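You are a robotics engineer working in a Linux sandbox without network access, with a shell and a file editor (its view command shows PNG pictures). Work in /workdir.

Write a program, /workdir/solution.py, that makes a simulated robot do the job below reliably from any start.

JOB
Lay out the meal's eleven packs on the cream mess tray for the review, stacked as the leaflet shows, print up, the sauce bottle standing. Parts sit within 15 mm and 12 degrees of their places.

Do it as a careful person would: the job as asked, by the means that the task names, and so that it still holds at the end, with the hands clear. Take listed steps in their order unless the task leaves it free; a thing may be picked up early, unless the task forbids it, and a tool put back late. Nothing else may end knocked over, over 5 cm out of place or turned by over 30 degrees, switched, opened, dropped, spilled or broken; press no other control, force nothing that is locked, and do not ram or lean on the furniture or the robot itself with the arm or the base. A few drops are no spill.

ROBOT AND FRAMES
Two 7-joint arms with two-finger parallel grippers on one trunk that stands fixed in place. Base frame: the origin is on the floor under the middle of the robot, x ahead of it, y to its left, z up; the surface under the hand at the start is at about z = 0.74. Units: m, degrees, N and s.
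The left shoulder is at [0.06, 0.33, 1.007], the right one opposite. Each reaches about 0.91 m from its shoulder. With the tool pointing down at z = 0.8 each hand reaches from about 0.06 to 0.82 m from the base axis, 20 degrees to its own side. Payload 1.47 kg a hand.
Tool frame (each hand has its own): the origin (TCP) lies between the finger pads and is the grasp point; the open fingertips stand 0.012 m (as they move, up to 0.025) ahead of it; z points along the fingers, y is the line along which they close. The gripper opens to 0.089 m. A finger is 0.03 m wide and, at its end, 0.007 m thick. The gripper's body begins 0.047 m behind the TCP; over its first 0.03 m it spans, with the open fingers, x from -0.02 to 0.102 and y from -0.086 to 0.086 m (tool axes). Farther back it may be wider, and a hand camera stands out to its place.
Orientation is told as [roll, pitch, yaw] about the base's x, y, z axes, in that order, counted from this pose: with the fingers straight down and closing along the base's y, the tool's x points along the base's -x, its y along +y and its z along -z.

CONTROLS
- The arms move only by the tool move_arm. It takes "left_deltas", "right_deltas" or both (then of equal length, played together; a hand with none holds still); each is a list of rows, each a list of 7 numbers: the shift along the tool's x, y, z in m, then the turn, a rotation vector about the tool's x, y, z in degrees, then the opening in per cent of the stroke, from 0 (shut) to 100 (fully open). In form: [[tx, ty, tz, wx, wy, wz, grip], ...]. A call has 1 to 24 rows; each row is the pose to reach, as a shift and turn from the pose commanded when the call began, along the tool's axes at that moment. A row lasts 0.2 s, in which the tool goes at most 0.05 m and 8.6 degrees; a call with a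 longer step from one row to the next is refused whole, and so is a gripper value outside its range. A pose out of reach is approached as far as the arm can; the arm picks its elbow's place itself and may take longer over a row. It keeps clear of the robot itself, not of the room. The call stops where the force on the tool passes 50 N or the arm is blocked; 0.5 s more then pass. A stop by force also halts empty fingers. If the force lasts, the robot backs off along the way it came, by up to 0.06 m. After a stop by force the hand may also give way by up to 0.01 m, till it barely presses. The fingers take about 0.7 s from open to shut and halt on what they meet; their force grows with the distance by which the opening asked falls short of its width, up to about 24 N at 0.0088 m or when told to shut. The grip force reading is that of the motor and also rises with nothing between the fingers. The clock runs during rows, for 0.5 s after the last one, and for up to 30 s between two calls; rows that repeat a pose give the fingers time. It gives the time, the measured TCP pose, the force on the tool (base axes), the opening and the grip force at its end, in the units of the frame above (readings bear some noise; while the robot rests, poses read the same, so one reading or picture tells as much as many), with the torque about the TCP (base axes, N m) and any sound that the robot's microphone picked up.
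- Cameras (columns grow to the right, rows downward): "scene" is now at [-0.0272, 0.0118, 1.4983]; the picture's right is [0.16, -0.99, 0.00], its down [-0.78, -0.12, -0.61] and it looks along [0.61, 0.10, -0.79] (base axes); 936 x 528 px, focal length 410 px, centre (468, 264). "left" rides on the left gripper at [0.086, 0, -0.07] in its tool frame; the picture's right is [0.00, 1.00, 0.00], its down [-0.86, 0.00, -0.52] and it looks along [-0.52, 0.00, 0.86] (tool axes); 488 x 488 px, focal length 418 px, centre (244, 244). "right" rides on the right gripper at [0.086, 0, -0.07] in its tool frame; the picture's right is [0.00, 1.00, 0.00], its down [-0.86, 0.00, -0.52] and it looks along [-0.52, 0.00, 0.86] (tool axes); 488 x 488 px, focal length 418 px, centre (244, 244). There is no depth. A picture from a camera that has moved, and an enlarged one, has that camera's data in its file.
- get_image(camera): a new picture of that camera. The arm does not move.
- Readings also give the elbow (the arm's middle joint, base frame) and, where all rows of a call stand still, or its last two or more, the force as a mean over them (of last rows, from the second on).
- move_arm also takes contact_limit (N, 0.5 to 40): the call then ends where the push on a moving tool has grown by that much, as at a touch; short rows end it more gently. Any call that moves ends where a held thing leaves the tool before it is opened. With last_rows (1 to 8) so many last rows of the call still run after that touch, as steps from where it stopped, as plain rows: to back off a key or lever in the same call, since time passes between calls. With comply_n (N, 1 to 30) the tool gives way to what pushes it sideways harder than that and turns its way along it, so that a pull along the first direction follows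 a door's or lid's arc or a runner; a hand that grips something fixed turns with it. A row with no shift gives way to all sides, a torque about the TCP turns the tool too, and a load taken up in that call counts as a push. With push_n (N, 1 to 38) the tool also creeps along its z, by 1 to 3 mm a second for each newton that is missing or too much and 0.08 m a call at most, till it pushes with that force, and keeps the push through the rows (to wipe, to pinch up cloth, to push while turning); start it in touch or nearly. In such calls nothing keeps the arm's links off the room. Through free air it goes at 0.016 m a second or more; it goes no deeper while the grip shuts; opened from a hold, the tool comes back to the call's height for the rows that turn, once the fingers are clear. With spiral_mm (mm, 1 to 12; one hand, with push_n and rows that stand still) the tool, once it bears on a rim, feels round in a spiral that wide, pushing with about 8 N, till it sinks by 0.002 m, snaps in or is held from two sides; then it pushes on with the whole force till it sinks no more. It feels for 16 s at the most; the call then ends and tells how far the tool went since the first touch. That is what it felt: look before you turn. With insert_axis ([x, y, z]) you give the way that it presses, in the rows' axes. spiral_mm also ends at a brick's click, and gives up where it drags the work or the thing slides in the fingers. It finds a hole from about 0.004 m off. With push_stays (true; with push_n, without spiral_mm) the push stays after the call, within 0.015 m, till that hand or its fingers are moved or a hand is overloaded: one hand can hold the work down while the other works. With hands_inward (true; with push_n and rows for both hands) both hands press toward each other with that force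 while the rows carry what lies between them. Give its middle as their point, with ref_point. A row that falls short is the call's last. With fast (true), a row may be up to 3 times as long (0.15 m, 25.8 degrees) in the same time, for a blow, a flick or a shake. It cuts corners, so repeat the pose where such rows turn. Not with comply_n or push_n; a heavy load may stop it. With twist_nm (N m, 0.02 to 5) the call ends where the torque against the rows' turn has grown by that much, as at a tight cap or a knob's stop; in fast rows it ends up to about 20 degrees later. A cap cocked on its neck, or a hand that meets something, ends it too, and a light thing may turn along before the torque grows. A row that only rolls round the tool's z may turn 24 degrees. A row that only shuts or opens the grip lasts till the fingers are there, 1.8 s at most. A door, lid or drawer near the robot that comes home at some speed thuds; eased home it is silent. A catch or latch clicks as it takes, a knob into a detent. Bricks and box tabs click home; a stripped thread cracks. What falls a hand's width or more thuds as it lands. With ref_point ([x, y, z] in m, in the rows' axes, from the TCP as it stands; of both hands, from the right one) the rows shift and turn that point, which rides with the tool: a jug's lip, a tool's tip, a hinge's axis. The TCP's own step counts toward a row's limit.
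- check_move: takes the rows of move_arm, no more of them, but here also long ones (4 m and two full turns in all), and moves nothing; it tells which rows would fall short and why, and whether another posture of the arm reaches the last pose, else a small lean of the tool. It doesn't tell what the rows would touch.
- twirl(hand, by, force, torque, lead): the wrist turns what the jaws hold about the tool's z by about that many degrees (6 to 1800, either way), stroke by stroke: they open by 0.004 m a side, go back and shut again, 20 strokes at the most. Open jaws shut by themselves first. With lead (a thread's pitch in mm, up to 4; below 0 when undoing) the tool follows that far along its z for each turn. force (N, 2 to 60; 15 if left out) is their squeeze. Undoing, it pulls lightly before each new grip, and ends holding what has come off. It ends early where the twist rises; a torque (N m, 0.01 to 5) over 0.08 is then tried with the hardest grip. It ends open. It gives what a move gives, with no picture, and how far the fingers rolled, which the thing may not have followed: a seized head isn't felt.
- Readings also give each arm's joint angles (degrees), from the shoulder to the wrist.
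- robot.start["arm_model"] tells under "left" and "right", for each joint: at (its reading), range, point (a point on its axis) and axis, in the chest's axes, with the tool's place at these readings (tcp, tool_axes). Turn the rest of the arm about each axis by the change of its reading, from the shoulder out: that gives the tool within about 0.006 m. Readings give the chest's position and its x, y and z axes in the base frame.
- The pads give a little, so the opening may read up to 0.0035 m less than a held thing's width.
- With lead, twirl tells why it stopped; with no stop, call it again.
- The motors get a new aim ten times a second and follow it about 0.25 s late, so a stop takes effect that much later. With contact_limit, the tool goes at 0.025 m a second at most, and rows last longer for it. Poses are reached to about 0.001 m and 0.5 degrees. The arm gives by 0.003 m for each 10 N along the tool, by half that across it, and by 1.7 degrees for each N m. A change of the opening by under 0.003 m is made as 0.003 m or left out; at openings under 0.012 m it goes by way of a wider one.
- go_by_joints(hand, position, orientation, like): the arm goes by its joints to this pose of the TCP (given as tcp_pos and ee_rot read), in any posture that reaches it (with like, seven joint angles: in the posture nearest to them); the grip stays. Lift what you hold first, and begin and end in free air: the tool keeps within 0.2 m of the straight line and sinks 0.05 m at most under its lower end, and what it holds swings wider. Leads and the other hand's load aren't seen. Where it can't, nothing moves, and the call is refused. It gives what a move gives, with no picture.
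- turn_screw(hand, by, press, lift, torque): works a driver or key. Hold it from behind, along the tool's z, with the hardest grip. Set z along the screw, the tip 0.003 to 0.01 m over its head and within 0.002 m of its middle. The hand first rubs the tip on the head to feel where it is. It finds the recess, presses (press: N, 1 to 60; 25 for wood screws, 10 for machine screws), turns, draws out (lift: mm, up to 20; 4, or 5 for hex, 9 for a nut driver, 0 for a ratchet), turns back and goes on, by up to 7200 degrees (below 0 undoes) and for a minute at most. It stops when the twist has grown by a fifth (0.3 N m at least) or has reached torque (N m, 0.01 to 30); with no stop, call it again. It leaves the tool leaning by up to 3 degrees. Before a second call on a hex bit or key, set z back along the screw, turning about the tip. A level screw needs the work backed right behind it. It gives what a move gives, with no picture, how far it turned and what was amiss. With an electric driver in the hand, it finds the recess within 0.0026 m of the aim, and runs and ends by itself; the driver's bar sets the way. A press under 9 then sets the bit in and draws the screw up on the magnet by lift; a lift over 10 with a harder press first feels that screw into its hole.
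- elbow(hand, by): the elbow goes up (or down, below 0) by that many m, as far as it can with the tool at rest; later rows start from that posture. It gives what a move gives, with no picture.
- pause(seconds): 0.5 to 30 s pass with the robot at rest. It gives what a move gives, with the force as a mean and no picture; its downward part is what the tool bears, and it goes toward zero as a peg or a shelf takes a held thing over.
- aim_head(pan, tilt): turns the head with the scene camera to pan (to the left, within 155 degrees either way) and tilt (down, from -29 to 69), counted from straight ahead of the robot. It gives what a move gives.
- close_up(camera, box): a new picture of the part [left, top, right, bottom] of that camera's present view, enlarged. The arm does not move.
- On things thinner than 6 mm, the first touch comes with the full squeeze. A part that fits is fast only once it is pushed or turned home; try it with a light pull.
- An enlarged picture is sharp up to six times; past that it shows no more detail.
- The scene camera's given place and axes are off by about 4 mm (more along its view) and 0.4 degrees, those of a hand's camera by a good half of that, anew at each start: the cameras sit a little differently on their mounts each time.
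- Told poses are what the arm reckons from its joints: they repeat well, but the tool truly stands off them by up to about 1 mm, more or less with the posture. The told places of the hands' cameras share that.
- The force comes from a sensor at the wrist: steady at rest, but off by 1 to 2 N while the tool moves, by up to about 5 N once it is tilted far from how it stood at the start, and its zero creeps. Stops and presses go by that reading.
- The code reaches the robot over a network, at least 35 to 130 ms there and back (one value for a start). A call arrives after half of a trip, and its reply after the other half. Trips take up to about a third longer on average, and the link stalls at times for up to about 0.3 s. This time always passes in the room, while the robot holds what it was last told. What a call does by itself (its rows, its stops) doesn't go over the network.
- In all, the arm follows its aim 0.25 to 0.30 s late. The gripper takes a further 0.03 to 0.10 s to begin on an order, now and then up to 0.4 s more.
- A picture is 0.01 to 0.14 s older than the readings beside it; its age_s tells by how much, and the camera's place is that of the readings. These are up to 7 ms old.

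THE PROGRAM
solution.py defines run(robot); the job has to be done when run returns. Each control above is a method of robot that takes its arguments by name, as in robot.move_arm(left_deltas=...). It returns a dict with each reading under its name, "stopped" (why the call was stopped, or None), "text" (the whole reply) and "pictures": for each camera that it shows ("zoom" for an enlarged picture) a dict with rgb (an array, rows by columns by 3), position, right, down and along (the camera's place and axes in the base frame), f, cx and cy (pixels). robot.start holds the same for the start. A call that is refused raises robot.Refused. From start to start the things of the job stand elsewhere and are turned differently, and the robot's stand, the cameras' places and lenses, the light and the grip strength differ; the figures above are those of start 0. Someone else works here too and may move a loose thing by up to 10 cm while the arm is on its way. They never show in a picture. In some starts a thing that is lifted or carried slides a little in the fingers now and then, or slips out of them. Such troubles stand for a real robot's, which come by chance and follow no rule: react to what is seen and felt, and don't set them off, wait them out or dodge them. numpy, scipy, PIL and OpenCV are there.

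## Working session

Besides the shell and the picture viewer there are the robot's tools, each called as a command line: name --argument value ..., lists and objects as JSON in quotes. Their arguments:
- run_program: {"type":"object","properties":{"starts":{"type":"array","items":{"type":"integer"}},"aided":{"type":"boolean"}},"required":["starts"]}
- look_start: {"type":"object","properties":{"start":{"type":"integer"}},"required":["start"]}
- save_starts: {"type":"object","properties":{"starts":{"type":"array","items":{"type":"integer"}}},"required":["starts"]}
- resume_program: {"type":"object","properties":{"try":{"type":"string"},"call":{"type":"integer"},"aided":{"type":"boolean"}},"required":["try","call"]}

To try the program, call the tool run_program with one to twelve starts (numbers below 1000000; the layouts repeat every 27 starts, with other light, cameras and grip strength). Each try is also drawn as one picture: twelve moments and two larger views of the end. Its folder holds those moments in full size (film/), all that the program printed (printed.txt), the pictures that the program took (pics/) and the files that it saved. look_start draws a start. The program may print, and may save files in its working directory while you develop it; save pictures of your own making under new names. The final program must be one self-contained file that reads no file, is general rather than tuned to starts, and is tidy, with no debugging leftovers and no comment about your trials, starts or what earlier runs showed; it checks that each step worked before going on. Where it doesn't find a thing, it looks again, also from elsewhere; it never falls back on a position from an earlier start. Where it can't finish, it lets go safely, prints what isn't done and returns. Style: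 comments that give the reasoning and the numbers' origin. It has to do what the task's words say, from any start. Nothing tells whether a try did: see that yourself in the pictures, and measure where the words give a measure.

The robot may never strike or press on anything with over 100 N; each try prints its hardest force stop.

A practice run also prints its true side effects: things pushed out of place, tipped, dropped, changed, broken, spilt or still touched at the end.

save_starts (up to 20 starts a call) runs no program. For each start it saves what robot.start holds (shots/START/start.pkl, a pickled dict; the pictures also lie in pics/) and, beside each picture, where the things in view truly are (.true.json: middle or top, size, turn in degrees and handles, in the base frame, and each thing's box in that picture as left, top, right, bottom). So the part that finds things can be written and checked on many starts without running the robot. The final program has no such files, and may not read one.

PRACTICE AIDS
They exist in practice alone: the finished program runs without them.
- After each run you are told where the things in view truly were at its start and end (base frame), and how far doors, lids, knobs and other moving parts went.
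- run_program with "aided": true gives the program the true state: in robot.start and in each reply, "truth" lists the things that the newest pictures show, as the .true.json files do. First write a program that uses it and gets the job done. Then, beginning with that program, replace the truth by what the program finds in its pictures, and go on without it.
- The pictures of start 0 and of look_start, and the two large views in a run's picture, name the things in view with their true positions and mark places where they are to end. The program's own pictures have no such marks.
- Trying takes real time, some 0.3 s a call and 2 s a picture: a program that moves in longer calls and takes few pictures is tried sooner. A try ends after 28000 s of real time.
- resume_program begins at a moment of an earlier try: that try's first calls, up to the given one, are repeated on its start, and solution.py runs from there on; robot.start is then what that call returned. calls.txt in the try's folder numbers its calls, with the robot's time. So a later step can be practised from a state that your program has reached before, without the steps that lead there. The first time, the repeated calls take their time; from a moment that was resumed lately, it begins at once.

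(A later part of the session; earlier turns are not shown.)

```bash
cd /workdir/dev; cat src/a_head.py src/b_arm.py
```

```text
"""Lay out the eleven packs of menu 9 on the mess tray, as its leaflet shows."""
import contextlib
import itertools
from collections import namedtuple

import cv2
import numpy as np
from scipy.spatial.transform import Rotation

# ---------------------------------------------------------------------------------------------
# The job. Lengths are in m, angles in degrees, poses are 4 x 4 matrices.
# ---------------------------------------------------------------------------------------------

TABLE = 0.74
TRAY_SIZE = (0.380, 0.230)
TRAY_FLOOR, TRAY_RIM = TABLE + 0.003, TABLE + 0.018
# The four wells at the rim's height as (x from, x to, y from, y to). The tray's x runs toward the
# big well, its y toward the bottle's side; all is scaled off the leaflet's view "from above".
WELLS = ((0.035, 0.176, -0.105, 0.105), (-0.072, 0.027, -0.105, 0.105),
         (-0.173, -0.080, -0.104, 0.012), (-0.173, -0.080, 0.020, 0.104))

# size: along the tray's x and y and upward, as the pack is to lie; place: its middle in the tray's
# frame; on: what carries it. The order is that of the leaflet's steps 2 to 7.
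Pack = namedtuple("Pack", "size place on")
PACKS = {
    "cracker": Pack((0.082, 0.172, 0.016), (-0.0224, 0.0), ()),
    "sachet": Pack((0.074, 0.098, 0.008), (-0.1263, -0.046), ()),
    "stew": Pack((0.118, 0.186, 0.021), (0.1057, 0.0), ()),
    "heater": Pack((0.112, 0.180, 0.008), (0.1057, 0.0), ("stew",)),
    "cake": Pack((0.104, 0.084, 0.014), (0.1057, -0.047), ("heater",)),
    "raisins": Pack((0.104, 0.084, 0.014), (0.1057, 0.047), ("heater",)),
    "sundries": Pack((0.096, 0.124, 0.012), (0.1057, 0.0), ("cake", "raisins")),
    "matches": Pack((0.053, 0.036, 0.016), (-0.1263, -0.046), ("sachet",)),
    "mints": Pack((0.070, 0.018, 0.018), (-0.0224, -0.049), ("cracker",)),
    "jam": Pack((0.050, 0.088, 0.016), (-0.0224, 0.0275), ("cracker",)),
    "bottle": Pack((0.023, 0.023, 0.065), (-0.1263, 0.062), ()),
}

# A rack's x runs across its slots, the way that the packs' print faces. Its slots are 47 mm apart;
# each pack is given with its slot's x and its own place along the slot.
Rack = namedtuple("Rack", "size slots")
RACKS = {
    "small rack": Rack((0.091, 0.190), {"cracker": (-0.0235, 0.0), "sachet": (0.0235, 0.0)}),
    "big rack": Rack((0.185, 0.225), {"stew": (-0.0705, 0.0), "heater": (-0.0235, 0.0),
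                                      "sundries": (0.0235, 0.0), "cake": (0.0705, 0.058),
                                      "raisins": (0.0705, -0.058)}),
}
RACK_FLOOR, RACK_TOP = TABLE + 0.010, TABLE + 0.048

STROKE = 0.089
X, Y, Z = np.eye(3)
TOOL_DOWN = np.diag([-1.0, 1.0, -1.0])


class Setback(Exception):
    """A step didn't go as planned; the pack is looked for again and the step planned anew."""


# ---------------------------------------------------------------------------------------------
# Geometry
# ---------------------------------------------------------------------------------------------

def unit(v):
    return v / np.maximum(np.linalg.norm(v, axis=-1, keepdims=True), 1e-12)


def pose(p=(0, 0, 0), R=None):
    T = np.eye(4)
    T[:3, 3] = p
    if R is not None:
        T[:3, :3] = R
    return T


def turn(axis, angle):
    """The pose that turns about an axis through the origin."""
    return pose(R=Rotation.from_rotvec(np.radians(angle) * np.asarray(axis, float)).as_matrix())


def level(x, y, z, yaw):
    return pose((x, y, z)) @ turn(Z, yaw)


def moved(T, shift):
    return pose(shift) @ T


def inv(T):
    return np.linalg.inv(T)


def carry(T, points):
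    return np.asarray(points) @ T[:3, :3].T + T[:3, 3]


def yaw_of(T):
    return np.degrees(np.arctan2(T[1, 0], T[0, 0]))


def twist_of(T):
    """The turn about z that is left of a pose's rotation once its lean is taken out."""
    return np.degrees(np.arctan2(T[1, 0] - T[0, 1], T[0, 0] + T[1, 1]))


def face_up(T):
    """The turn, in a box's own frame, that puts its z through the face that is uppermost."""
    faces = [np.eye(4), turn(X, 90), turn(X, -90), turn(Y, 90), turn(Y, -90), turn(X, 180)]
    return max(faces, key=lambda face: (T @ face)[2, 2])


def wrap(angle, period=360):
    return (angle + period / 2) % period - period / 2


def apart(A, B):
    """Distance and angle between two poses."""
    cos = (np.trace(A[:3, :3].T @ B[:3, :3]) - 1) / 2
    return np.linalg.norm(A[:3, 3] - B[:3, 3]), np.degrees(np.arccos(np.clip(cos, -1, 1)))


def between(A, B, step=0.02, step_angle=3.5):
    """Evenly spaced poses from A (left out) to B."""
    distance, angle = apart(A, B)
    n = int(max(1, np.ceil(distance / step - 1e-6), np.ceil(angle / step_angle - 1e-6)))
    s = np.arange(1, n + 1)[:, None] / n
    poses = np.tile(np.eye(4), (n, 1, 1))
    poses[:, :3, 3] = A[:3, 3] + s * (B[:3, 3] - A[:3, 3])
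    poses[:, :3, :3] = A[:3, :3] @ Rotation.from_rotvec(
        s * Rotation.from_matrix(A[:3, :3].T @ B[:3, :3]).as_rotvec()).as_matrix()
    return list(poses)


def through(keys, **steps):
    return [T for A, B in zip(keys, keys[1:]) for T in between(A, B, **steps)]


def corners(size):
    return np.array(list(itertools.product(*[(-s / 2, s / 2) for s in size])))


def distances(points, boxes):
    """Distance of each point from the nearest of the boxes (pose, size); below 0 inside one."""
    nearest = np.full(points.shape[:-1], np.inf)
    for T, size in boxes:
        out = np.abs((points - T[:3, 3]) @ T[:3, :3]) - np.asarray(size) / 2
        nearest = np.minimum(nearest, np.linalg.norm(np.maximum(out, 0), axis=-1)
                             + np.minimum(out.max(-1), 0))
    return nearest


# ---------------------------------------------------------------------------------------------
# The arms
# ---------------------------------------------------------------------------------------------

FINGER_WIDTH = 0.032
# The hand camera in the tool's frame: x is the picture's right, y its down, z its view.
HAND_CAMERA = pose((0.086, 0, -0.07), np.array([[0, -0.855, -0.518], [1, 0, 0], [0, -0.518, 0.855]]))


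def tip_ahead(opening):
    """The fingers swing on links of 55 mm: their tips stand 12 (open) to 25 mm ahead of the TCP."""
    return np.sqrt(0.055 ** 2 - (opening / 2 - 0.009) ** 2) - 0.030


def hand_balls(opening, fingers=True):
    """The hand as balls (x, y, z, radius) in the tool's frame, measured off its outline in the
    scene camera. All but the fingers, which have to come close, are 4 mm larger than life."""
    tip, balls = tip_ahead(opening), []
    for side in (-1, 1):
        if fingers:
            balls += [(x, side * (opening / 2 + 0.0035), tip - z, 0.0035)
                      for x in (-0.013, -0.0045, 0.0045, 0.013) for z in np.arange(0.003, 0.043, 0.0075)]
            balls += [(0, side * (opening / 2 + 0.008), tip - z, 0.006) for z in (0.016, 0.026, 0.036)]
        root = np.array([0, side * (opening / 2 + 0.014), tip - 0.050, 0.012])
        knuckle = np.array([0, side * (0.046 + 0.38 * opening), -0.043 - 0.3 * opening, 0.013])
        balls += list(np.linspace(root, knuckle, 4))
        balls += [(x, side * y, -0.058, 0.015) for x in (-0.014, 0.014) for y in (0.014, 0.041)]
        balls += [(0, side * 0.024, z, 0.035) for z in (-0.085, -0.108, -0.130)]
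    balls += [(0.088, 0, -0.080, 0.027), (0.058, 0, -0.108, 0.016), (-0.043, 0, -0.102, 0.025),
              (0, 0, -0.165, 0.050), (0, 0, -0.205, 0.050), (0, 0, -0.255, 0.058)]
    return np.array(balls)


def load_balls(size, grip):
    """A held pack as balls round its rim; grip is the tool's pose in the pack's frame."""
    radius = min(size) / 2
    grid = [np.linspace(radius - s / 2, s / 2 - radius, int(np.ceil((s - 2 * radius) / 0.015)) + 1)
            for s in size]
    middles = np.array(list(itertools.product(*grid)))
    rim = (np.abs(middles[:, 0]) > grid[0][-1] - 1e-9) | (np.abs(middles[:, 1]) > grid[1][-1] - 1e-9)
    return np.c_[carry(inv(grip), middles[rim]), np.full(rim.sum(), 1.3 * radius)]


def room_round(poses, balls, boxes):
    """The least gap between the balls and the boxes, for each tool pose."""
    poses = np.asarray(poses)
    middles = balls[:, :3] @ poses[:, :3, :3].transpose(0, 2, 1) + poses[:, None, :3, 3]
    return (distances(middles, boxes) - balls[:, 3]).min(1)


class Arm:
    """One arm: its kinematics, its paths and its moves.

    Long ways are gone by the joints, to postures worked out here. Left to itself the arm lets its
    elbow wander till a joint reaches its stop, so straight rows serve only near the things.
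    """

    def __init__(self, robot, side):
        self.robot, self.side = robot, side
        self.sign = 1 if side == "left" else -1
        model = robot.start["arm_model"][side]
        chest = pose(robot.start["chest position"], np.array(robot.start["chest axes"]).T)
        self.zero, self.limits = np.radians(model["at"]), np.array(model["range"])
        self.points = carry(chest, model["point"])
        self.axes = unit(np.array(model["axis"]) @ chest[:3, :3].T)
        self.tool = chest @ pose(model["tcp"], np.array(model["tool_axes"]).T)
        self.shoulder, wrist = self.points[0], carry(inv(self.tool), self.points[5])
        self.wrist_back, self.wrist_aside = -wrist[2], np.hypot(*wrist[:2])
        self.read(robot.start)
        self.aim, self.opening = self.pose, self.width

    def read(self, reply):
        angles = Rotation.from_euler("xyz", reply[self.side + "_ee_rot"], degrees=True)
        self.pose = pose(reply[self.side + "_tcp_pos"], angles.as_matrix() @ TOOL_DOWN)
        self.width = reply[self.side + "_grip_width"]
        self.joints = np.array(reply[self.side + "_joint angles"])

    def forward(self, postures):
        """Tool poses, joint points and joint axes for rows of joint angles."""
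        T = np.tile(np.eye(4), (len(postures), 1, 1))
        points, axes = [], []
        for point, axis, angle in zip(self.points, self.axes, (np.radians(postures) - self.zero).T):
            points.append(T[:, :3, :3] @ point + T[:, :3, 3])
            axes.append(T[:, :3, :3] @ axis)
            K = np.cross(np.eye(3), axis)
            step = np.tile(np.eye(4), (len(T), 1, 1))
            step[:, :3, :3] += np.sin(angle)[:, None, None] * K + (1 - np.cos(angle))[:, None, None] * (K @ K)
            step[:, :3, 3] = point - step[:, :3, :3] @ point
            T = T @ step
        return T @ self.tool, np.stack(points, 1), np.stack(axes, 1)

    def follow(self, postures, goal, rolls=None, steps=6):
        """The joint angles that bring the tool to a goal with the least motion (damped least
        squares), as rows do, and by how much they miss it. rolls draws the upper arm to those angles."""
        for i in range(steps):
            T, points, axes = self.forward(postures)
            twist = Rotation.from_matrix(goal[:3, :3] @ T[:, :3, :3].transpose(0, 2, 1)).as_rotvec()
            miss = np.c_[goal[:3, 3] - T[:, :3, 3], 0.25 * twist]
            J = np.concatenate([np.cross(axes, T[:, None, :3, 3] - points), 0.25 * axes], 2)
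            back = J @ np.linalg.inv(J.transpose(0, 2, 1) @ J + 2e-4 * np.eye(6))
            ease = np.zeros((len(T), 7, 1))
            if rolls is not None and i < steps - 3:
                ease[:, 2, 0] = 0.6 * np.radians(rolls - postures[:, 2])
            step = np.degrees(ease + back @ (miss[..., None] - J.transpose(0, 2, 1) @ ease))[..., 0]
            postures = postures + step / np.maximum(1, np.abs(step).max(1, keepdims=True) / 25)
            postures[:, 3] = np.maximum(postures[:, 3], 26)  # the elbow is straight at 23 degrees
        return postures, np.linalg.norm(miss, axis=1)

    def spare(self, postures):
        """How far the joints are from their stops."""
        return np.minimum(postures - self.limits[:, 0], self.limits[:, 1] - postures).min(-1)

    def postures(self, poses):
        """Joint angles for poses that follow each other by rows; None if the joints don't allow them.
        The elbow is up, or swung aside where that keeps the wrist off its stops."""
        rolls, lowest = np.array([0, 25, -25, 50, -50]), int(np.argmin([T[2, 3] for T in poses]))
        out = self.wrists(poses[lowest]) - self.shoulder
        seeds = np.tile([-self.sign * np.degrees(np.arctan2(out[1], out[0])), 5, 0, 105, 0, 65, 0], (len(rolls), 1))
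        T, _, axes = self.forward(seeds[:1])
        seeds[:, 6] = twist_of(poses[lowest] @ inv(T[0])) * np.sign(axes[0, 6, 2])
        found = {lowest: self.follow(seeds, poses[lowest], rolls, 22)}
        found[lowest] = wrap(found[lowest][0]), found[lowest][1]
        for i in [*range(lowest + 1, len(poses)), *range(lowest - 1, -1, -1)]:
            found[i] = self.follow(found[i - np.sign(i - lowest)][0], poses[i])
        postures, misses = [np.array([found[i][part] for i in range(len(poses))]) for part in (0, 1)]
        spare = np.where(misses.max(0) < 0.003, self.spare(postures).min(0), -99)
        best = np.argmax(np.minimum(spare, 35) - np.abs(rolls) / 5)
        return postures[:, best] if spare[best] > 8 else None

    def wrists(self, poses):
        """Where the forearm ends: behind the TCP and off the tool's axis, toward the shoulder."""
        along = np.asarray(poses)[..., :3, 2]
        behind = np.asarray(poses)[..., :3, 3] - self.wrist_back * along
        return behind + self.wrist_aside * unit(np.cross(along, np.cross(self.shoulder - behind, along)))

    def strain(self, poses):
        """0 for tool poses well within reach, 1 where the wrist is 9 mm short of the 0.649 m that
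        the straight arm spans, and likewise where it is folded up near the shoulder."""
        span = np.linalg.norm(self.wrists(poses) - self.shoulder, axis=-1)
        return np.max([(span - 0.60) / 0.04, (0.22 - span) / 0.06, 0 * span], 0)

    def gaps(self, poses, balls, boxes):
        """The least gap to the boxes at each pose. The forearm is taken to run straight toward the
        shoulder, which is the lowest that it gets."""
        wrists = self.wrists(poses)
        forearm = np.linspace(wrists, (wrists + self.shoulder) / 2, 4, axis=1)
        return np.minimum(room_round(poses, balls, boxes), distances(forearm, boxes).min(1) - 0.06)

    def clear_of(self, T, balls, boxes):
        """The nearest pose over T, in a free straight line, at which the hand has 30 mm of room."""
        gap, inward = self.gaps([T], balls, boxes)[0], unit((self.shoulder - T[:3, 3]) * (1, 1, 0))
        for rise, pull in sorted(itertools.product((0, 0.02, 0.04, 0.06, 0.09, 0.12, 0.16), (0, 0.035, 0.08)), key=sum):
            up = moved(T, Z * rise + inward * pull)
            gaps = self.gaps(between(T, up, step=0.01), balls, boxes)
            if gaps[-1] > 0.03 and gaps.min() > min(gap, 0.02) - 0.003 and self.strain(up) <= max(1.1, self.strain(T)):
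                return up
        return None

    def route(self, start, joints, ahead, balls, boxes):
        """A free way from a pose and posture to the first of the poses ahead, arriving in a posture
        that suits them all; or None. It is given as the pose to which the hand rises, the postures
        through which the arm swings and the pose from which the hand comes down."""
        up, over = self.clear_of(start, balls, boxes), self.clear_of(ahead[0], balls, boxes)
        last = None if up is None or over is None else self.postures([over] + ahead)
        if last is None:
            return None
        first, last = self.follow(joints[None], up)[0][0], last[0]
        # Where something is in the way, the shoulder lifts the arm and the elbow draws it in.
        for lift, fold, stops in [(0, 0, ())] + [(lift, fold, stops) for fold in (0, 25, 50) for lift in (12, 24, 36)
                                                 for stops in ((0.5,), (0.15, 0.85), (0, 1))]:
            raised = np.array([0, -lift - 0.6 * fold, 0, fold, 0, lift - 0.4 * fold, 0])
            keys = np.array([first] + [first + s * (last - first) + raised for s in stops] + [last])
            # Hops of 70 degrees at most keep the robot from choosing a way of its own.
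            hops = np.concatenate([np.linspace(a, b, int(np.abs(b - a)[:6].max() // 70) + 2)[1:] for a, b in zip(keys, keys[1:])])
            swing = np.concatenate([np.linspace(a, b, int(np.abs(b - a).max() // 4) + 3) for a, b in zip(keys, keys[1:])])
            if (self.spare(hops).min() > 3 and self.strain(self.forward(hops)[0]).max() < 1.3
                    and self.gaps(self.forward(swing)[0], balls, boxes).min() > 0.023):
                return up, hops, over
        return None

    def play(self, poses, opening=None, **options):
        """Run one row per pose. Gives the reason if the robot stopped the call."""
        self.opening = self.opening if opening is None else opening
        for first in range(0, len(poses), 24):
            steps = inv(self.aim) @ np.asarray(poses[first:first + 24])
            rows = np.c_[steps[:, :3, 3], Rotation.from_matrix(steps[:, :3, :3]).as_rotvec(degrees=True),
                         np.full(len(steps), np.clip(100 * self.opening / STROKE, 0, 100))]
            stopped = self.arrive(self.robot.move_arm(**{self.side + "_deltas": rows.tolist()}, **options),
                                  self.aim @ steps[-1])
            if stopped:
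                return stopped
        return None

    def arrive(self, reply, aim):
        """Rows count from the commanded pose, which after a stop is where the tool got to."""
        self.read(reply)
        distance, angle = apart(aim, self.pose)
        self.aim = self.pose if reply["stopped"] or distance > 0.004 or angle > 2 else aim
        return reply["stopped"] or ("the arm fell short" if distance > 0.008 or angle > 4 else None)

    def go(self, keys, opening=None, step=0.03, **options):
        """Move in straight lines through the key poses; a stop is a setback."""
        stopped = self.play(through([self.aim] + keys, step=step, step_angle=7.2), opening, **options)
        if stopped:
            raise Setback(stopped)

    def feel(self, goal, force=2.0, step=0.004):
        """Move slowly toward a pose and tell whether the hand met something on the way."""
        return bool(self.play(between(self.aim, goal, step=step), contact_limit=force))

    def set_opening(self, opening):
        self.play([self.aim] * 2, opening)

    def swing(self, posture, goal):
        angles = Rotation.from_matrix(goal[:3, :3] @ TOOL_DOWN).as_euler("xyz", degrees=True)
        try:
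            stopped = self.arrive(self.robot.go_by_joints(hand=self.side, position=goal[:3, 3].tolist(),
                                                          orientation=angles.tolist(), like=posture.tolist()), goal)
        except self.robot.Refused:
            # The robot's own search misses some postures; rows along the same arc get there too.
            return self.go([*self.forward(np.linspace(self.joints, posture, 16))[0][1:-1], goal])
        if stopped:
            raise Setback(stopped)

    def travel(self, ahead, boxes, load=None):
        """Go to the first of the poses ahead, keeping the hand and its load clear of the boxes."""
        balls = hand_balls(self.width) if load is None else np.r_[hand_balls(self.width), load]
        route = self.route(self.aim, self.joints, ahead, balls, boxes)
        if route is None:
            raise Setback("no free way")
        up, postures, over = route
        if apart(self.aim, up)[0] > 0.001:
            self.go([up])
        for posture, hop in zip(postures, [*self.forward(postures)[0][:-1], over]):
            self.swing(posture, hop)
        if apart(over, ahead[0])[0] > 0.001:
            self.go(ahead[:1])
```

```bash
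cd /workdir/dev; cat src/c_world.py; sed -n 1,250p src/d_eyes.py
```

```text
# ---------------------------------------------------------------------------------------------
# What is known of the table
# ---------------------------------------------------------------------------------------------

LEAFLET_WIDTH, LEAFLET_LENGTH, LEAFLET_LEAN = 0.42, 0.305, 30


def slot_pose(rack, name):
    """A pack as it stands in its rack, in the rack's frame: its x points down, its z is the print."""
    x, y = RACKS[rack].slots[name]
    return pose((x, y, RACK_FLOOR - TABLE + PACKS[name].size[0] / 2)) @ turn(Y, 90)


def rack_walls(rack):
    """The x of each of a rack's walls: they are 4 mm thick and leave a pack 2 mm of play a side."""
    return sorted({round(x + side * (PACKS[name].size[2] / 2 + 0.004), 4)
                   for name, (x, _) in RACKS[rack].slots.items() for side in (-1, 1)})


def tray_walls():
    """The tray's rim and ribs as boxes in its frame. The walls slope, so they are taken 4 mm wider."""
    big, middle, small, _ = WELLS
    x, y = TRAY_SIZE[0] / 2, TRAY_SIZE[1] / 2
    spans = [(-x, x, -y, big[2]), (-x, x, big[3], y), (-x, small[0], -y, y), (small[1], middle[0], -y, y),
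             (middle[1], big[0], -y, y), (big[1], x, -y, y), (small[0], small[1], small[3], WELLS[3][2])]
    height = TRAY_RIM - TABLE
    return [(pose(((a + b) / 2, (c + d) / 2, height / 2)), (b - a + 0.008, d - c + 0.008, height))
            for a, b, c, d in spans]


class World:
    """The pose of each thing. Packs have theirs at their middle, the rest on the table's top."""

    def __init__(self):
        self.at = {}

    def rest_height(self, name):
        """Height of the face that a pack is to lie on."""
        below = PACKS[name].on
        return self.rest_height(below[0]) + PACKS[below[0]].size[2] if below else TRAY_FLOOR

    def goal(self, name):
        pack = PACKS[name]
        return self.at["tray"] @ pose((*pack.place, self.rest_height(name) + pack.size[2] / 2 - TABLE))

    def error(self, name):
        """How far a pack is from its place, and by what angle. The leaflet's drawings carry no
        print, so a pack may lie either way round, and the bottle at any turn."""
        off = inv(self.goal(name)) @ self.at[name]
        tilt = np.degrees(np.arccos(np.clip(off[2, 2], -1, 1)))
        return np.linalg.norm(off[:3, 3]), tilt if name == "bottle" else max(tilt, abs(wrap(yaw_of(off), 180)))

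    def standing(self, name):
        """The rack in which a pack stands on edge, or None."""
        for rack in RACKS:
            if rack in self.at and name in RACKS[rack].slots:
                distance, angle = apart(self.at[name], self.at[rack] @ slot_pose(rack, name))
                return rack if distance < 0.07 and angle < 45 else None
        return None

    def contents(self, rack):
        return [name for name in RACKS[rack].slots if name in self.at and self.standing(name)]

    def on_tray(self, name):
        return name in self.at and (np.abs(carry(inv(self.at["tray"]), self.at[name][:3, 3])[:2]) < np.divide(TRAY_SIZE, 2)).all()

    def rest_level(self, name, T):
        """The height of a pack's middle when it rests on what is under T. What comes later in the
        leaflet's order isn't under it."""
        points = carry(T, corners(PACKS[name].size))
        heights = np.arange(TABLE - 0.0005, TABLE + 0.08, 0.001)
        plumbs = (points + T[:3, 3])[:, None] / 2 * (X + Y) + np.outer(heights, Z)
        later = list(PACKS)[list(PACKS).index(name):]
        solid = distances(plumbs, self.boxes(without=(*later, "leaflet"), open_wells=True)) < 0
        return heights[solid.any(0)].max() + 0.0005 + np.ptp(points[:, 2]) / 2

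    def boxes(self, without=(), open_wells=False, graze=0.0):
        """All that the hands must keep clear of, as (pose, size), the table first. The hand's model
        has some margin; graze gives that much of it up."""
        boxes = []
        for name, T in self.at.items():
            if name in without:
                continue
            if name in PACKS:
                boxes.append((T, PACKS[name].size))
            elif name in RACKS:
                walls, (width, length) = rack_walls(name), RACKS[name].size
                boxes.append((T, (width, length, 2 * (RACK_FLOOR - TABLE))))
                boxes.append((T @ pose(X * (walls[0] + walls[-1]) / 2),
                              (walls[-1] - walls[0] + 0.004, length - 0.016, 2 * (RACK_TOP - TABLE))))
            elif name == "tray" and open_wells:
                boxes.append((T, (*TRAY_SIZE, 2 * (TRAY_FLOOR - TABLE))))
                boxes += [(T @ part, size) for part, size in tray_walls()]
            elif name == "tray":
                boxes.append((T, (*TRAY_SIZE, 2 * (TRAY_RIM - TABLE))))
            elif name == "leaflet":
                # Its frame is at the middle of its foot, x into the sheet; behind it is the wall.
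                boxes.append((T @ turn(Y, LEAFLET_LEAN) @ pose((0.045, 0, LEAFLET_LENGTH / 2)),
                              (0.10, LEAFLET_WIDTH + 0.01, LEAFLET_LENGTH + 0.01)))
                boxes.append((T @ pose((0.30, 0, 0)), (0.2, 3.0, 2.0)))
        return [(pose((0.7, 0, TABLE - 0.05)), (1.2, 2.4, 0.1))] + [
            (T, np.subtract(size, (2 * graze, 2 * graze, 0))) for T, size in boxes]




# ---------------------------------------------------------------------------------------------
# Seeing
# ---------------------------------------------------------------------------------------------

# A tint is (ln red/green, ln blue/green) less that of the table, which takes out both brightness
# and a camera's colour cast. Each surface is a line of tints, from shade to warm light or sheen.
TINTS = {
    "table": [(-0.04, 0.06), (0.03, -0.04), (0.07, -0.13)],
    "tray": [(0.04, -0.05), (0.08, -0.17)],
    "wood": [(0.22, -0.20), (0.48, -0.65)],
    "cracker": [(0.11, 0.05), (0.25, -0.12)],
    "sachet": [(0.0, 0.15), (0.03, 0.07), (0.10, 0.02)],
    "stew": [(0.15, -0.11), (0.18, -0.20), (0.20, -0.40)],
    "heater": [(-0.06, -0.08), (-0.13, -0.17), (0.05, -0.28)],
    "cake": [(0.14, -0.30), (0.23, -0.95)],
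    "raisins": [(0.20, 0.02), (0.20, 0.20), (0.30, 0.42)],
    "sundries": [(0.0, 0.15), (0.03, 0.07), (0.10, 0.02)],
    "matches": [(0.46, -0.38), (0.65, -1.20)],
    "mints": [(-0.08, 0.20), (-0.60, 0.60)],
    "jam": [(0.38, 0.08), (1.0, -0.08)],
    "bottle": [(0.35, -0.08), (1.10, -0.30), (1.45, -0.65)],
    "cap": [(-0.10, -0.10), (-0.22, -0.20), (-0.45, -0.52)],
}
SURFACES = [*TINTS, "other"]
CARTONS = ("stew", "matches", "mints")
# The bottle's shoulder, neck and cap as (surface, from, to, diameter). The white label below them has
# the tint of the table and tells nothing.
BOTTLE = (("bottle", 0.029, 0.043, 0.023), ("bottle", 0.043, 0.054, 0.016), ("cap", 0.054, 0.065, 0.014))
SCATTER = np.random.default_rng(0).random((3000, 3)) - 0.5
STEPS = (0.008, 0.004, 0.002, 0.001, 0.0005)
NEIGHBOURS = np.array(list(itertools.product((0, -1, 1), repeat=3)))


def likeness_table(line):
    """How like a surface each tint is, in steps of 0.01 from -2 on. Strong tints scatter more."""
    canvas = cv2.polylines(np.ones((400, 400), np.uint8), [np.int32(np.round(line, 2) * 100 + 200.5)], False, 0)
    scatter = 0.03 + 0.08 * np.hypot(*np.mgrid[-2:2:0.01, -2:2:0.01])
    return np.exp(-0.5 * (cv2.distanceTransform(canvas, cv2.DIST_L2, 5) / 100 / scatter) ** 2).astype(np.float32)


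LIKENESS = [likeness_table(line) for line in TINTS.values()] + [np.full((400, 400), 0.3, np.float32)]


def shape(name):
    """What a thing looks like, as boxes (surface, pose, size) in its own frame."""
    if name == "bottle":
        # Seen from all round, a square is on average as wide as a circle of 4 / pi times its side.
        return [(surface, pose(Z * ((a + b - PACKS[name].size[2]) / 2)), (0.8 * d, 0.8 * d, b - a))
                for surface, a, b, d in BOTTLE]
    if name in CARTONS:
        return [(name, np.eye(4), PACKS[name].size)]
    if name in PACKS:
        # A pouch is a flat seam at half its height round a pillow.
        x, y, z = PACKS[name].size
        return [(name, np.eye(4), (x - inset, y - inset, z * share)) for inset, share in ((0, 0.05), (0.018, 0.5), (0.03, 0.85))]
    if name in RACKS:
        (width, length), height = RACKS[name].size, RACK_TOP - TABLE
        return [("wood", pose(Z * (RACK_FLOOR - TABLE) / 2), (width, length, RACK_FLOOR - TABLE))] + [
            ("wood", pose((x, 0, height / 2)), (0.004, length - 0.016, height)) for x in rack_walls(name)]
    if name == "tray":
        return [("tray", np.eye(4), (*TRAY_SIZE, 2 * (TRAY_FLOOR - TABLE)))] + [
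            ("tray", T, np.subtract(size, (0.008, 0.008, 0))) for T, size in tray_walls()]
    return [("other", turn(Y, LEAFLET_LEAN) @ pose(Z * LEAFLET_LENGTH / 2),
             (0.004, LEAFLET_WIDTH + 0.01, LEAFLET_LENGTH + 0.01))]


def shapes(at):
    return [(surface, T @ part, size) for name, T in at.items() for surface, part, size in shape(name)]


def finger_shapes(arm):
    """The fingers and their links as they stand in their own camera's view."""
    tip, half = tip_ahead(arm.width), arm.width / 2
    return [("other", arm.pose @ pose((0, side * (half + y), tip - z)), size) for side in (-1, 1)
            for y, z, size in ((0.005, 0.025, (0.032, 0.013, 0.052)), (0.02, 0.055, (0.028, 0.04, 0.04)))]


def cast(origin, rays, parts):
    """How far each ray (a column) runs till it meets one of the parts, and the number of that
    surface. The parts' poses may be stacks, which gives a row for each."""
    depth, surfaces = np.full(rays.shape[1], np.inf, np.float32), np.zeros(rays.shape[1], int)
    for surface, T, size in parts:
        back = np.swapaxes(T[..., :3, :3], -1, -2).astype(np.float32)
        per_metre = 1 / (back @ rays + 1e-9)
        middle = (back @ np.float32(T[..., :3, 3] - origin)[..., None]) * per_metre
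        half = np.abs(per_metre) * np.float32(size)[:, None] / 2
        near, far = (middle - half).max(-2), (middle + half).min(-2)
        met = (near < np.minimum(far, depth)) & (near > 0)
        depth, surfaces = np.where(met, near, depth), np.where(met, SURFACES.index(surface), surfaces)
    return depth, surfaces


def level_poses(x, y, z, yaw):
    """A stack of level poses."""
    x, y, z, yaw = [values.ravel() for values in np.broadcast_arrays(x, y, z, np.radians(yaw))]
    poses = np.tile(np.eye(4), (len(x), 1, 1))
    poses[:, :3, 3], poses[:, :3, :3] = np.c_[x, y, z], Rotation.from_rotvec(np.outer(yaw, Z)).as_matrix()
    return poses


def climb(score, T, steps, radius):
    """The level pose near T that scores best, found by ever smaller shifts and turns. A turn
    moves the points at the radius as far as a shift does."""
    for step in steps:
        for _ in range(6):
            poses = T @ level_poses(*step * NEIGHBOURS.T[:2], 0, np.degrees(step / radius) * NEIGHBOURS[:, 2])
            best = np.argmax(score(poses))
            T = poses[best]
            if best == 0:
                break
    return T


def border(x0, x1, y0, y1, out, count):
    """Points along a rectangle's sides, clear of its corners, set outward by a distance."""
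    s = np.linspace(0.12, 0.88, count)
    xs, ys = x0 + s * (x1 - x0), y0 + s * (y1 - y0)
    return np.array([(x, y, 0) for x in xs for y in (y0 - out, y1 + out)]
                    + [(x, y, 0) for y in ys for x in (x0 - out, x1 + out)])


# fit: how much better the thing explains what is seen of it than what lies behind does, at most 1;
# bounded: how much worse it explains what is beside it; shown: the share of it that is in view;
# area: the pixels that this share covers; move: the motion that takes it to where it is seen.
Sighting = namedtuple("Sighting", "fit bounded shown area move")


class View:
    """A picture, and the ways to find things in it."""

    def __init__(self, picture, shift=(0, 0, 0), in_front=()):
        self.camera = pose(np.add(picture["position"], shift),
                           np.array([picture["right"], picture["down"], picture["along"]]).T)
        self.f, self.centre = picture["f"], np.array([picture["cx"], picture["cy"]])
        self.fixed = [("table", pose((0.7, 0, TABLE - 0.05)), (4, 4, 0.1)), *in_front]
        logs = np.log(picture["rgb"].astype(np.float32) + 2)
        self.light = cv2.GaussianBlur(logs.mean(2), (0, 0), 0.7)
        self.tint = cv2.GaussianBlur(logs[..., ::2] - logs[..., 1:2], (0, 0), 1.0)
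        self.like = None

    def balance(self, white):
        """Take the table's tint as neutral, and rate each pixel against each surface."""
        self.tint = self.tint - np.float32(white)
        red, blue = np.clip(self.tint * 100 + 200.5, 0, 399).astype(int).transpose(2, 0, 1)
        self.like = np.array([cv2.GaussianBlur(table[blue, red], (0, 0), 1.2) for table in LIKENESS])

    def pixels(self, points):
        local = (points - self.camera[:3, 3]) @ self.camera[:3, :3]
        return self.centre + self.f * local[..., :2] / np.maximum(local[..., 2:], 0.01)

    def toward(self, point, height):
        """The point at a height on the line of sight to a given one."""
        ray = point - self.camera[:3, 3]
        return point + ray * (height - point[2]) / ray[2]

    def within(self, pixels):
        return ((pixels >= 0) & (pixels < self.light.shape[::-1])).all(-1)

    def sample(self, image, poses, points):
        """An image's values at points that ride with each of the poses."""
        pixels = np.float32(self.pixels(points @ poses[:, :3, :3].transpose(0, 2, 1) + poses[:, None, :3, 3]) - 0.5)
        return cv2.remap(image, pixels, None, cv2.INTER_LINEAR, borderMode=cv2.BORDER_REPLICATE)

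    def step(self, image, poses, inner, outer, most):
        """By how much an image is lighter at the inner points than at the outer ones. Each pair
        counts only up to a limit, so that one strong edge can't stand in for a whole outline."""
        rise = self.sample(image, poses, inner) - self.sample(image, poses, outer)
        return np.tanh(np.maximum(rise / most, -0.3)).mean(1)

    def rays(self, pixels):
        return np.float32(self.camera[:3, :3] @ np.c_[(pixels + 0.5 - self.centre) / self.f, np.ones(len(pixels))].T)

    def behind(self, pixels, others):
        """The rays through pixels, how far they run among the other things and how well those fit."""
        rays = self.rays(pixels)
        depth, surfaces = cast(self.camera[:3, 3], rays, self.fixed + others)
        return rays, depth, surfaces, self.like[surfaces, pixels[:, 1], pixels[:, 0]]

    def fit(self, at, others, steps=STEPS):
        """Shift and turn things as one to where they explain the picture best. Rays are cast at
        them among the others, so whatever hides them or lies behind them is allowed for."""
        first = next(iter(at.values()))
        start = T = level(*first[:3, 3], twist_of(first))
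        is_round = "bottle" in at and first[2, 2] > 0.9
        parts = shapes({name: inv(start) @ thing for name, thing in at.items()})
        bounds = np.concatenate([carry(part, corners(size)) for _, part, size in parts])
        middle, extent = (bounds.max(0) + bounds.min(0)) / 2, np.ptp(bounds, axis=0)
        for stage in filter(len, (steps[:2], steps[2:])):
            scatter = SCATTER[:1000] if stage[0] > 0.003 else SCATTER
            pixels = self.pixels(carry(T, middle + scatter * (extent + 5 * stage[0] * (X + Y))))
            pixels = pixels[self.within(pixels)].astype(int)
            rays, depth, behind, rival = self.behind(pixels, others)
            gains = self.like[:, pixels[:, 1], pixels[:, 0]] - rival

            def rate(poses):
                own, surfaces = cast(self.camera[:3, 3], rays, [(s, poses @ part, size) for s, part, size in parts])
                return np.where(own < depth, np.take_along_axis(gains, surfaces, 0), 0).sum(1), own

            T = climb(lambda poses: rate(poses)[0], T, stage, np.inf if is_round else extent[:2].max() / 2)
        (total,), (own,) = rate(T[None])
        seen, whole = (own < depth).sum(), np.isfinite(own).sum() * len(scatter) / max(len(pixels), 1)
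        beside = np.isinf(own) & (behind != SURFACES.index("other"))
        bounded = -gains[SURFACES.index(parts[0][0]), beside].sum() / max(beside.sum(), 1)
        shown = seen / max(whole, 1)
        area = shown * cv2.contourArea(cv2.convexHull(np.float32(self.pixels(carry(T, bounds)))))
        return Sighting(total / max(seen, 1), bounded, shown, area, T @ inv(start))

    def ink(self, T, size):
        """How much fine drawing there is on a box's z face; None if that is turned away. Only the
        middle counts, since a pouch has highlights round its pillow."""
        face = T @ pose(Z * size[2] / 2)
        if unit(self.camera[:3, 3] - face[:3, 3]) @ face[:3, 2] < 0.35:
            return None
        grid = np.mgrid[-0.22:0.22:32j, -0.22:0.22:32j, :1].reshape(3, -1).T * size
        light = self.sample(self.light, face[None], grid).reshape(32, 32)
        return np.std(light - cv2.GaussianBlur(light, (0, 0), 2))

    def table_tint(self, others):
        pixels = self.pixels((0.6, 0, TABLE) + SCATTER * (0.5, 1.0, 0))
        pixels = pixels[self.within(pixels)].astype(int)
        bare = cast(self.camera[:3, 3], self.rays(pixels), self.fixed + others)[1] == SURFACES.index("table")
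        return np.median(self.tint[pixels[bare, 1], pixels[bare, 0]], axis=0)

    def patches(self, surface, width, others):
        """The points on the other things behind the best three patches of a surface's tint."""
        grid = np.mgrid[1:self.light.shape[0]:4, 1:self.light.shape[1]:4]
        pixels = grid.reshape(2, -1)[::-1].T
        rays, depth, surfaces, rival = self.behind(pixels, others)
        points = self.camera[:3, 3] + (rays * np.minimum(depth, 9)).T
        in_reach = (surfaces != SURFACES.index("other")) & (np.abs(points[:, :2] - (0.65, 0)) < (0.45, 0.7)).all(1)
        gain = np.maximum(self.like[SURFACES.index(surface), pixels[:, 1], pixels[:, 0]] - rival, 0) * in_reach
        gain = cv2.GaussianBlur(gain.reshape(grid.shape[1:]), (0, 0), 0.25 * width * self.f / 4 / np.median(depth))
        count, labels = cv2.connectedComponents(np.uint8(gain > max(0.06, 0.3 * gain.max())))
        peaks = [np.argmax(gain * (labels == label)) for label in range(1, count)]
        return points[sorted(peaks, key=lambda peak: -gain.flat[peak])[:3]]

    def tray(self, guess=None):
        """The tray's pose and the share of its outline that shows. Its tint is close to that of
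        the table in warm light, so it is found by the step at its rim: lighter and more yellow."""
        image = self.light + 3 * (self.tint[..., 0] - self.tint[..., 1])
        x, y = np.divide(TRAY_SIZE, 2)
        rim = Z * (TRAY_RIM - TABLE)

        def outline(poses, gap, count=12):
            return self.step(image, poses, *[border(-x, x, -y, y, out, count) + rim for out in (-gap, gap)], 0.4)

        def wells(poses):
            return self.step(self.light, poses, *[np.concatenate([border(*well, out, 6) for well in WELLS]) + rim
```

```bash
cd /workdir/dev; sed -n 251,500p src/d_eyes.py
```

```text
                                                  for out in (0.003, -0.004)], 0.15)

        xs, ys = np.mgrid[0.34:0.80:0.01, -0.28:0.28:0.01]
        if guess is None or outline(guess[None], 0.006)[0] < 0.5:
            yaws = range(0, 180, 4) if guess is None else yaw_of(guess) + np.arange(-32, 33, 4)
            grids = [level_poses(xs, ys, TABLE, yaw) for yaw in yaws]
            bests = np.array([grid[np.argmax(outline(grid, 0.008, 6))] for grid in grids])
            T = bests[np.argmax(outline(bests, 0.008))]
        else:
            T = guess
        T = climb(lambda poses: outline(poses, 0.005) + outline(poses, 0.0015), T, (0.004, 0.002), x)
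        T = climb(lambda poses: outline(poses, 0.0015, 30), T, (0.001, 0.0005, 0.00025), x)
        if guess is None:
            both = np.array([T, T @ turn(Z, 180)])
            T = both[np.argmax(wells(both))]
        return T, outline(T[None], 0.003)[0]

    def leaflet(self):
        """The leaflet's pose: a light sheet full of drawings that leans at the table's far side."""
        ink = cv2.GaussianBlur(np.minimum(np.abs(self.light - cv2.GaussianBlur(self.light, (0, 0), 2)), 0.15), (0, 0), 3)

        def sheet(out):
            return carry(turn(Y, LEAFLET_LEAN - 90), border(0, LEAFLET_LENGTH, -LEAFLET_WIDTH / 2, LEAFLET_WIDTH / 2, out, 12))

        def score(poses):
            return self.step(self.light, poses, sheet(-0.005), sheet(0.006), 0.3) + 10 * self.sample(ink, poses, sheet(-0.06)).mean(1)

        xs, ys = np.mgrid[0.62:1.02:0.006, -0.3:0.3:0.008]
        grids = [level_poses(xs, ys, TABLE, yaw) for yaw in range(-9, 10, 3)]
        bests = np.array([grid[np.argmax(score(grid))] for grid in grids])
        T = climb(score, bests[np.argmax(score(bests))], (0.004, 0.002), LEAFLET_WIDTH / 2)
        return T, score(T[None])[0]


# A thing counts as found from this fit on: half of what the worst true sightings reach.
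FOUND, BOUNDED, HIDDEN = 0.22, 0.15, 0.3
# Lettering varies the lightness of a face by 9 per cent or more, the creases of a plain one by 3.
PRINTED = 0.055
# The big things come first, so that they are known as the background of the small ones.
THINGS = ("leaflet", "tray", *RACKS, *sorted(PACKS, key=lambda name: -np.prod(PACKS[name].size[:2])))


class Eyes:
    """Keeps the world up to date from the cameras."""

    def __init__(self, robot, world):
        self.robot, self.world = robot, world
        self.white, self.box = {}, None
        self.shift = np.zeros(3)  # what the scene camera's told place is off by

    def others(self, *names):
        return shapes({name: T for name, T in self.world.at.items() if name not in names})

    def view(self, camera, box=None, in_front=()):
        reply = self.robot.close_up(camera=camera, box=box) if box else self.robot.get_image(camera=camera)
        view = View(reply["pictures"]["zoom" if box else camera], self.shift * (camera == "scene"), in_front)
        if camera not in self.white:
            self.white[camera] = view.table_tint(self.others())
        view.balance(self.white[camera])
        return view

    def hand_view(self, arm):
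        return self.view(arm.side, in_front=finger_shapes(arm))

    def move(self, names, motion):
        for name in names:
            self.world.at[name] = motion @ self.world.at[name]

    def find_leaflet(self, view):
        T, score = view.leaflet()
        if score > 0.9:
            self.world.at["leaflet"] = T

    def find_tray(self, view, least=(0.003, 1.2)):
        """The tray is taken to be where it was unless it is clearly seen elsewhere."""
        at = self.world.at
        T, outline = view.tray(at.get("tray"))
        if outline > 0.6 and "tray" not in at:
            at["tray"] = T
        elif outline > 0.6 and np.greater(apart(T, at["tray"]), least).any():
            self.move(["tray", *filter(self.world.on_tray, PACKS)], T @ inv(at["tray"]))

    def best_of(self, view, guesses, width, weight="shown"):
        """The guess (poses by name) that fits best, moved to where it does; empty if none fits.
        width is that of the thing; weight names the part of a sighting by which its fit is weighed."""
        def worth(sighting, bounded):
            return sighting.fit * getattr(sighting, weight) * max(bounded, 0)

        step = np.clip(width / 3, 0.008, 0.016)
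        rough = [view.fit(guess, self.others(*guess), (step, 0.4 * step)) for guess in guesses]
        best, most = {}, 0
        for i in np.argsort([-worth(sighting, sighting.bounded) for sighting in rough])[:4]:
            guess = {name: rough[i].move @ T for name, T in guesses[i].items()}
            sighting = view.fit(guess, self.others(*guess), (0.004, 0.003, 0.002, 0.001))
            # One outline can fit a box both flat and on its side, and flat is far the likelier.
            value = worth(sighting, rough[i].bounded) * (1 if next(iter(guess.values()))[2, 2] > 0.5 else 0.7)
            if sighting.fit > FOUND and sighting.shown > HIDDEN and rough[i].bounded > BOUNDED and value > most:
                best, most = {name: sighting.move @ T for name, T in guess.items()}, value
        return best

    def find_rack(self, view, rack):
        """A rack is fitted as one with the packs that stand in it, which tell its way round."""
        at = self.world.at
        if rack in at:
            group = {name: at[name] for name in (rack, *self.world.contents(rack))}
            sighting = view.fit(group, self.others(*group))
            if sighting.fit > 0.4:
                return self.move(group, sighting.move)
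            parts = {name: inv(at[rack]) @ T for name, T in group.items()}
        else:
            parts = {rack: np.eye(4), **{name: slot_pose(rack, name) for name in RACKS[rack].slots}}
        # The wood that is seen stands about 25 mm over the table.
        points = [view.toward(point, TABLE + 0.025) for point in view.patches("wood", 0.12, self.others(*parts))]
        at.update(self.best_of(view, [{name: level(*point[:2], TABLE, yaw) @ T for name, T in parts.items()}
                                      for point in points for yaw in range(0, 360, 30)], RACKS[rack].size[0]))

    def settled(self, view, name, T):
        """A pack's pose, moved along the line of sight till it rests on what is under it."""
        for _ in range(2):
            T = pose(view.toward(T[:3, 3], self.world.rest_level(name, T)), T[:3, :3])
        return T

    def find_pack(self, view, name, closely=False):
        """Search a whole view for a pack and tell whether it was found. Only from close by can a
        pack on edge be told from a flat one: the right outline accounts for the most of its patch."""
        at, width = self.world.at, min(PACKS[name].size[:2])
        tipped = [turn(Y, 90), turn(Y, -90)] if name == "bottle" else [turn(X, 90), turn(Y, 90)] if closely else []
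        guesses = [self.settled(view, name, level(*point, yaw) @ rest)
                   for point in view.patches(name, width, self.others(name))
                   for rest in (np.eye(4), *tipped) for yaw in range(0, 180, 30)]
        guesses += [at[rack] @ slot_pose(rack, name) for rack in RACKS if rack in at and name in RACKS[rack].slots]
        found = self.best_of(view, [{name: T} for T in guesses], width, "area" if closely else "shown")
        at.update(found)
        if found and not self.world.standing(name):
            at[name] = self.settled(view, name, at[name])
        return bool(found)

    def follow(self, view, name):
        """Look for a pack where it is thought to be, then all over. Tell whether it was seen."""
        before = self.world.at[name]
        sighting = view.fit({name: before}, self.others(name))
        if sighting.shown < HIDDEN:
            return False
        if sighting.fit > FOUND:
            self.move([name], sighting.move)
            if apart(before, self.world.at[name])[0] < 0.015:
                return True
        return self.find_pack(view, name) or sighting.fit > FOUND

    def find(self, view, name):
        if name == "leaflet":
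            self.find_leaflet(view)
        elif name == "tray":
            self.find_tray(view)
        elif name in RACKS:
            self.find_rack(view, name)
        elif name not in self.world.at:
            self.find_pack(view, name)
        elif not self.world.standing(name):
            self.follow(view, name)

    def begin(self):
        """Aim the head at the table. The enlarged part of its view spans all that is in reach."""
        self.robot.aim_head(pan=0, tilt=48)
        view = self.view("scene")
        self.find_leaflet(view)
        pixels = view.pixels(np.array([(0.38, 0.56, TABLE), (0.38, -0.45, TABLE), (0.96, 0, TABLE + 0.08)]))
        self.box = np.r_[np.maximum(pixels.min(0), 0), np.minimum(pixels.max(0), view.light.shape[::-1])].astype(int).tolist()

    def survey(self, handled=None):
        """Look at everything. A pack that has just been handled has to be seen, or it is missing;
        any other stays where it was unless it is seen elsewhere."""
        view = self.view("scene", self.box)
        if handled in self.world.at and not self.world.standing(handled) and not self.follow(view, handled):
            del self.world.at[handled]
        for name in THINGS[1:]:
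            if name != handled or name not in self.world.at:
                self.find(view, name)

    def find_missing(self, view):
        for name in THINGS:
            if name not in self.world.at:
                self.find(view, name)

    def watch_tray(self):
        """The arm hides much of the tray now, so only a clear shift counts."""
        self.find_tray(self.view("scene", self.box), (0.008, 3))

    def calibrate(self, trays):
        """The hands' cameras are nearer and truer: shift the scene camera to agree with their trays."""
        at = self.world.at
        shift = np.mean([T[:3, 3] for T in trays], axis=0) - at["tray"][:3, 3]
        twist = np.mean([0] + [yaw_of(inv(at["tray"]) @ T) for T in trays])
        self.shift += shift
        self.move(list(at), pose(shift))
        at["tray"] = at["tray"] @ turn(Z, twist)

    def look_closely(self, arm, name):
        """Measure a pack from the hand that is about to take it, and tell whether it is there."""
        at, view, rack = self.world.at, self.hand_view(arm), self.world.standing(name)
        if rack:
            # Edge on, a pack shows little of its place along the slot; its rack shows that well.
            # From here it is also plain if the rack stands the other way round.
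            group = (rack, *self.world.contents(rack))
            ways = np.eye(4), at[rack] @ turn(Z, 180) @ inv(at[rack])
            fits = [view.fit({thing: way @ at[thing] for thing in group}, self.others(*group)) for way in ways]
            turned = int(fits[1].fit > fits[0].fit + 0.15)
            self.move(group, fits[turned].move @ ways[turned])
        sighting = view.fit({name: at[name]}, self.others(name), (0.0002,) if rack else STEPS)
        found = sighting.fit > FOUND and sighting.shown > HIDDEN
        if found:
            self.move([name], sighting.move)
        return found

    def is_gone(self, arm, name):
        """Whether the hand's camera clearly shows something else where a pack should be."""
        sighting = self.hand_view(arm).fit({name: self.world.at[name]}, self.others(name), (0.001,))
        return sighting.shown > HIDDEN and sighting.fit < FOUND / 2

    def identify(self, view, name):
        """Find in a hand's view on which face a pack rests, and by its print which way up it is."""
        at, before, size = self.world.at, self.world.at[name], PACKS[name].size
        if not self.find_pack(view, name, closely=True) or name == "bottle" or self.world.standing(name):
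            return
        # If the print doesn't show, it is on a hidden face. These are tried in turn, always the
        # same way round from the last guess, so a square pack comes right in three turns at most.
        ways = [at[name] @ turn(Z, yaw) @ turn(X, roll)
                for yaw in (0, 180) for roll in range(0, 360, 90 if size[1] == size[2] else 180)]
        ways.sort(key=lambda T: apart(T, before @ turn(X, 40))[1])
        inks = [view.ink(T, size) for T in ways]
        at[name] = ways[np.argmax([0.5 if ink is None else ink > PRINTED for ink in inks])]
```

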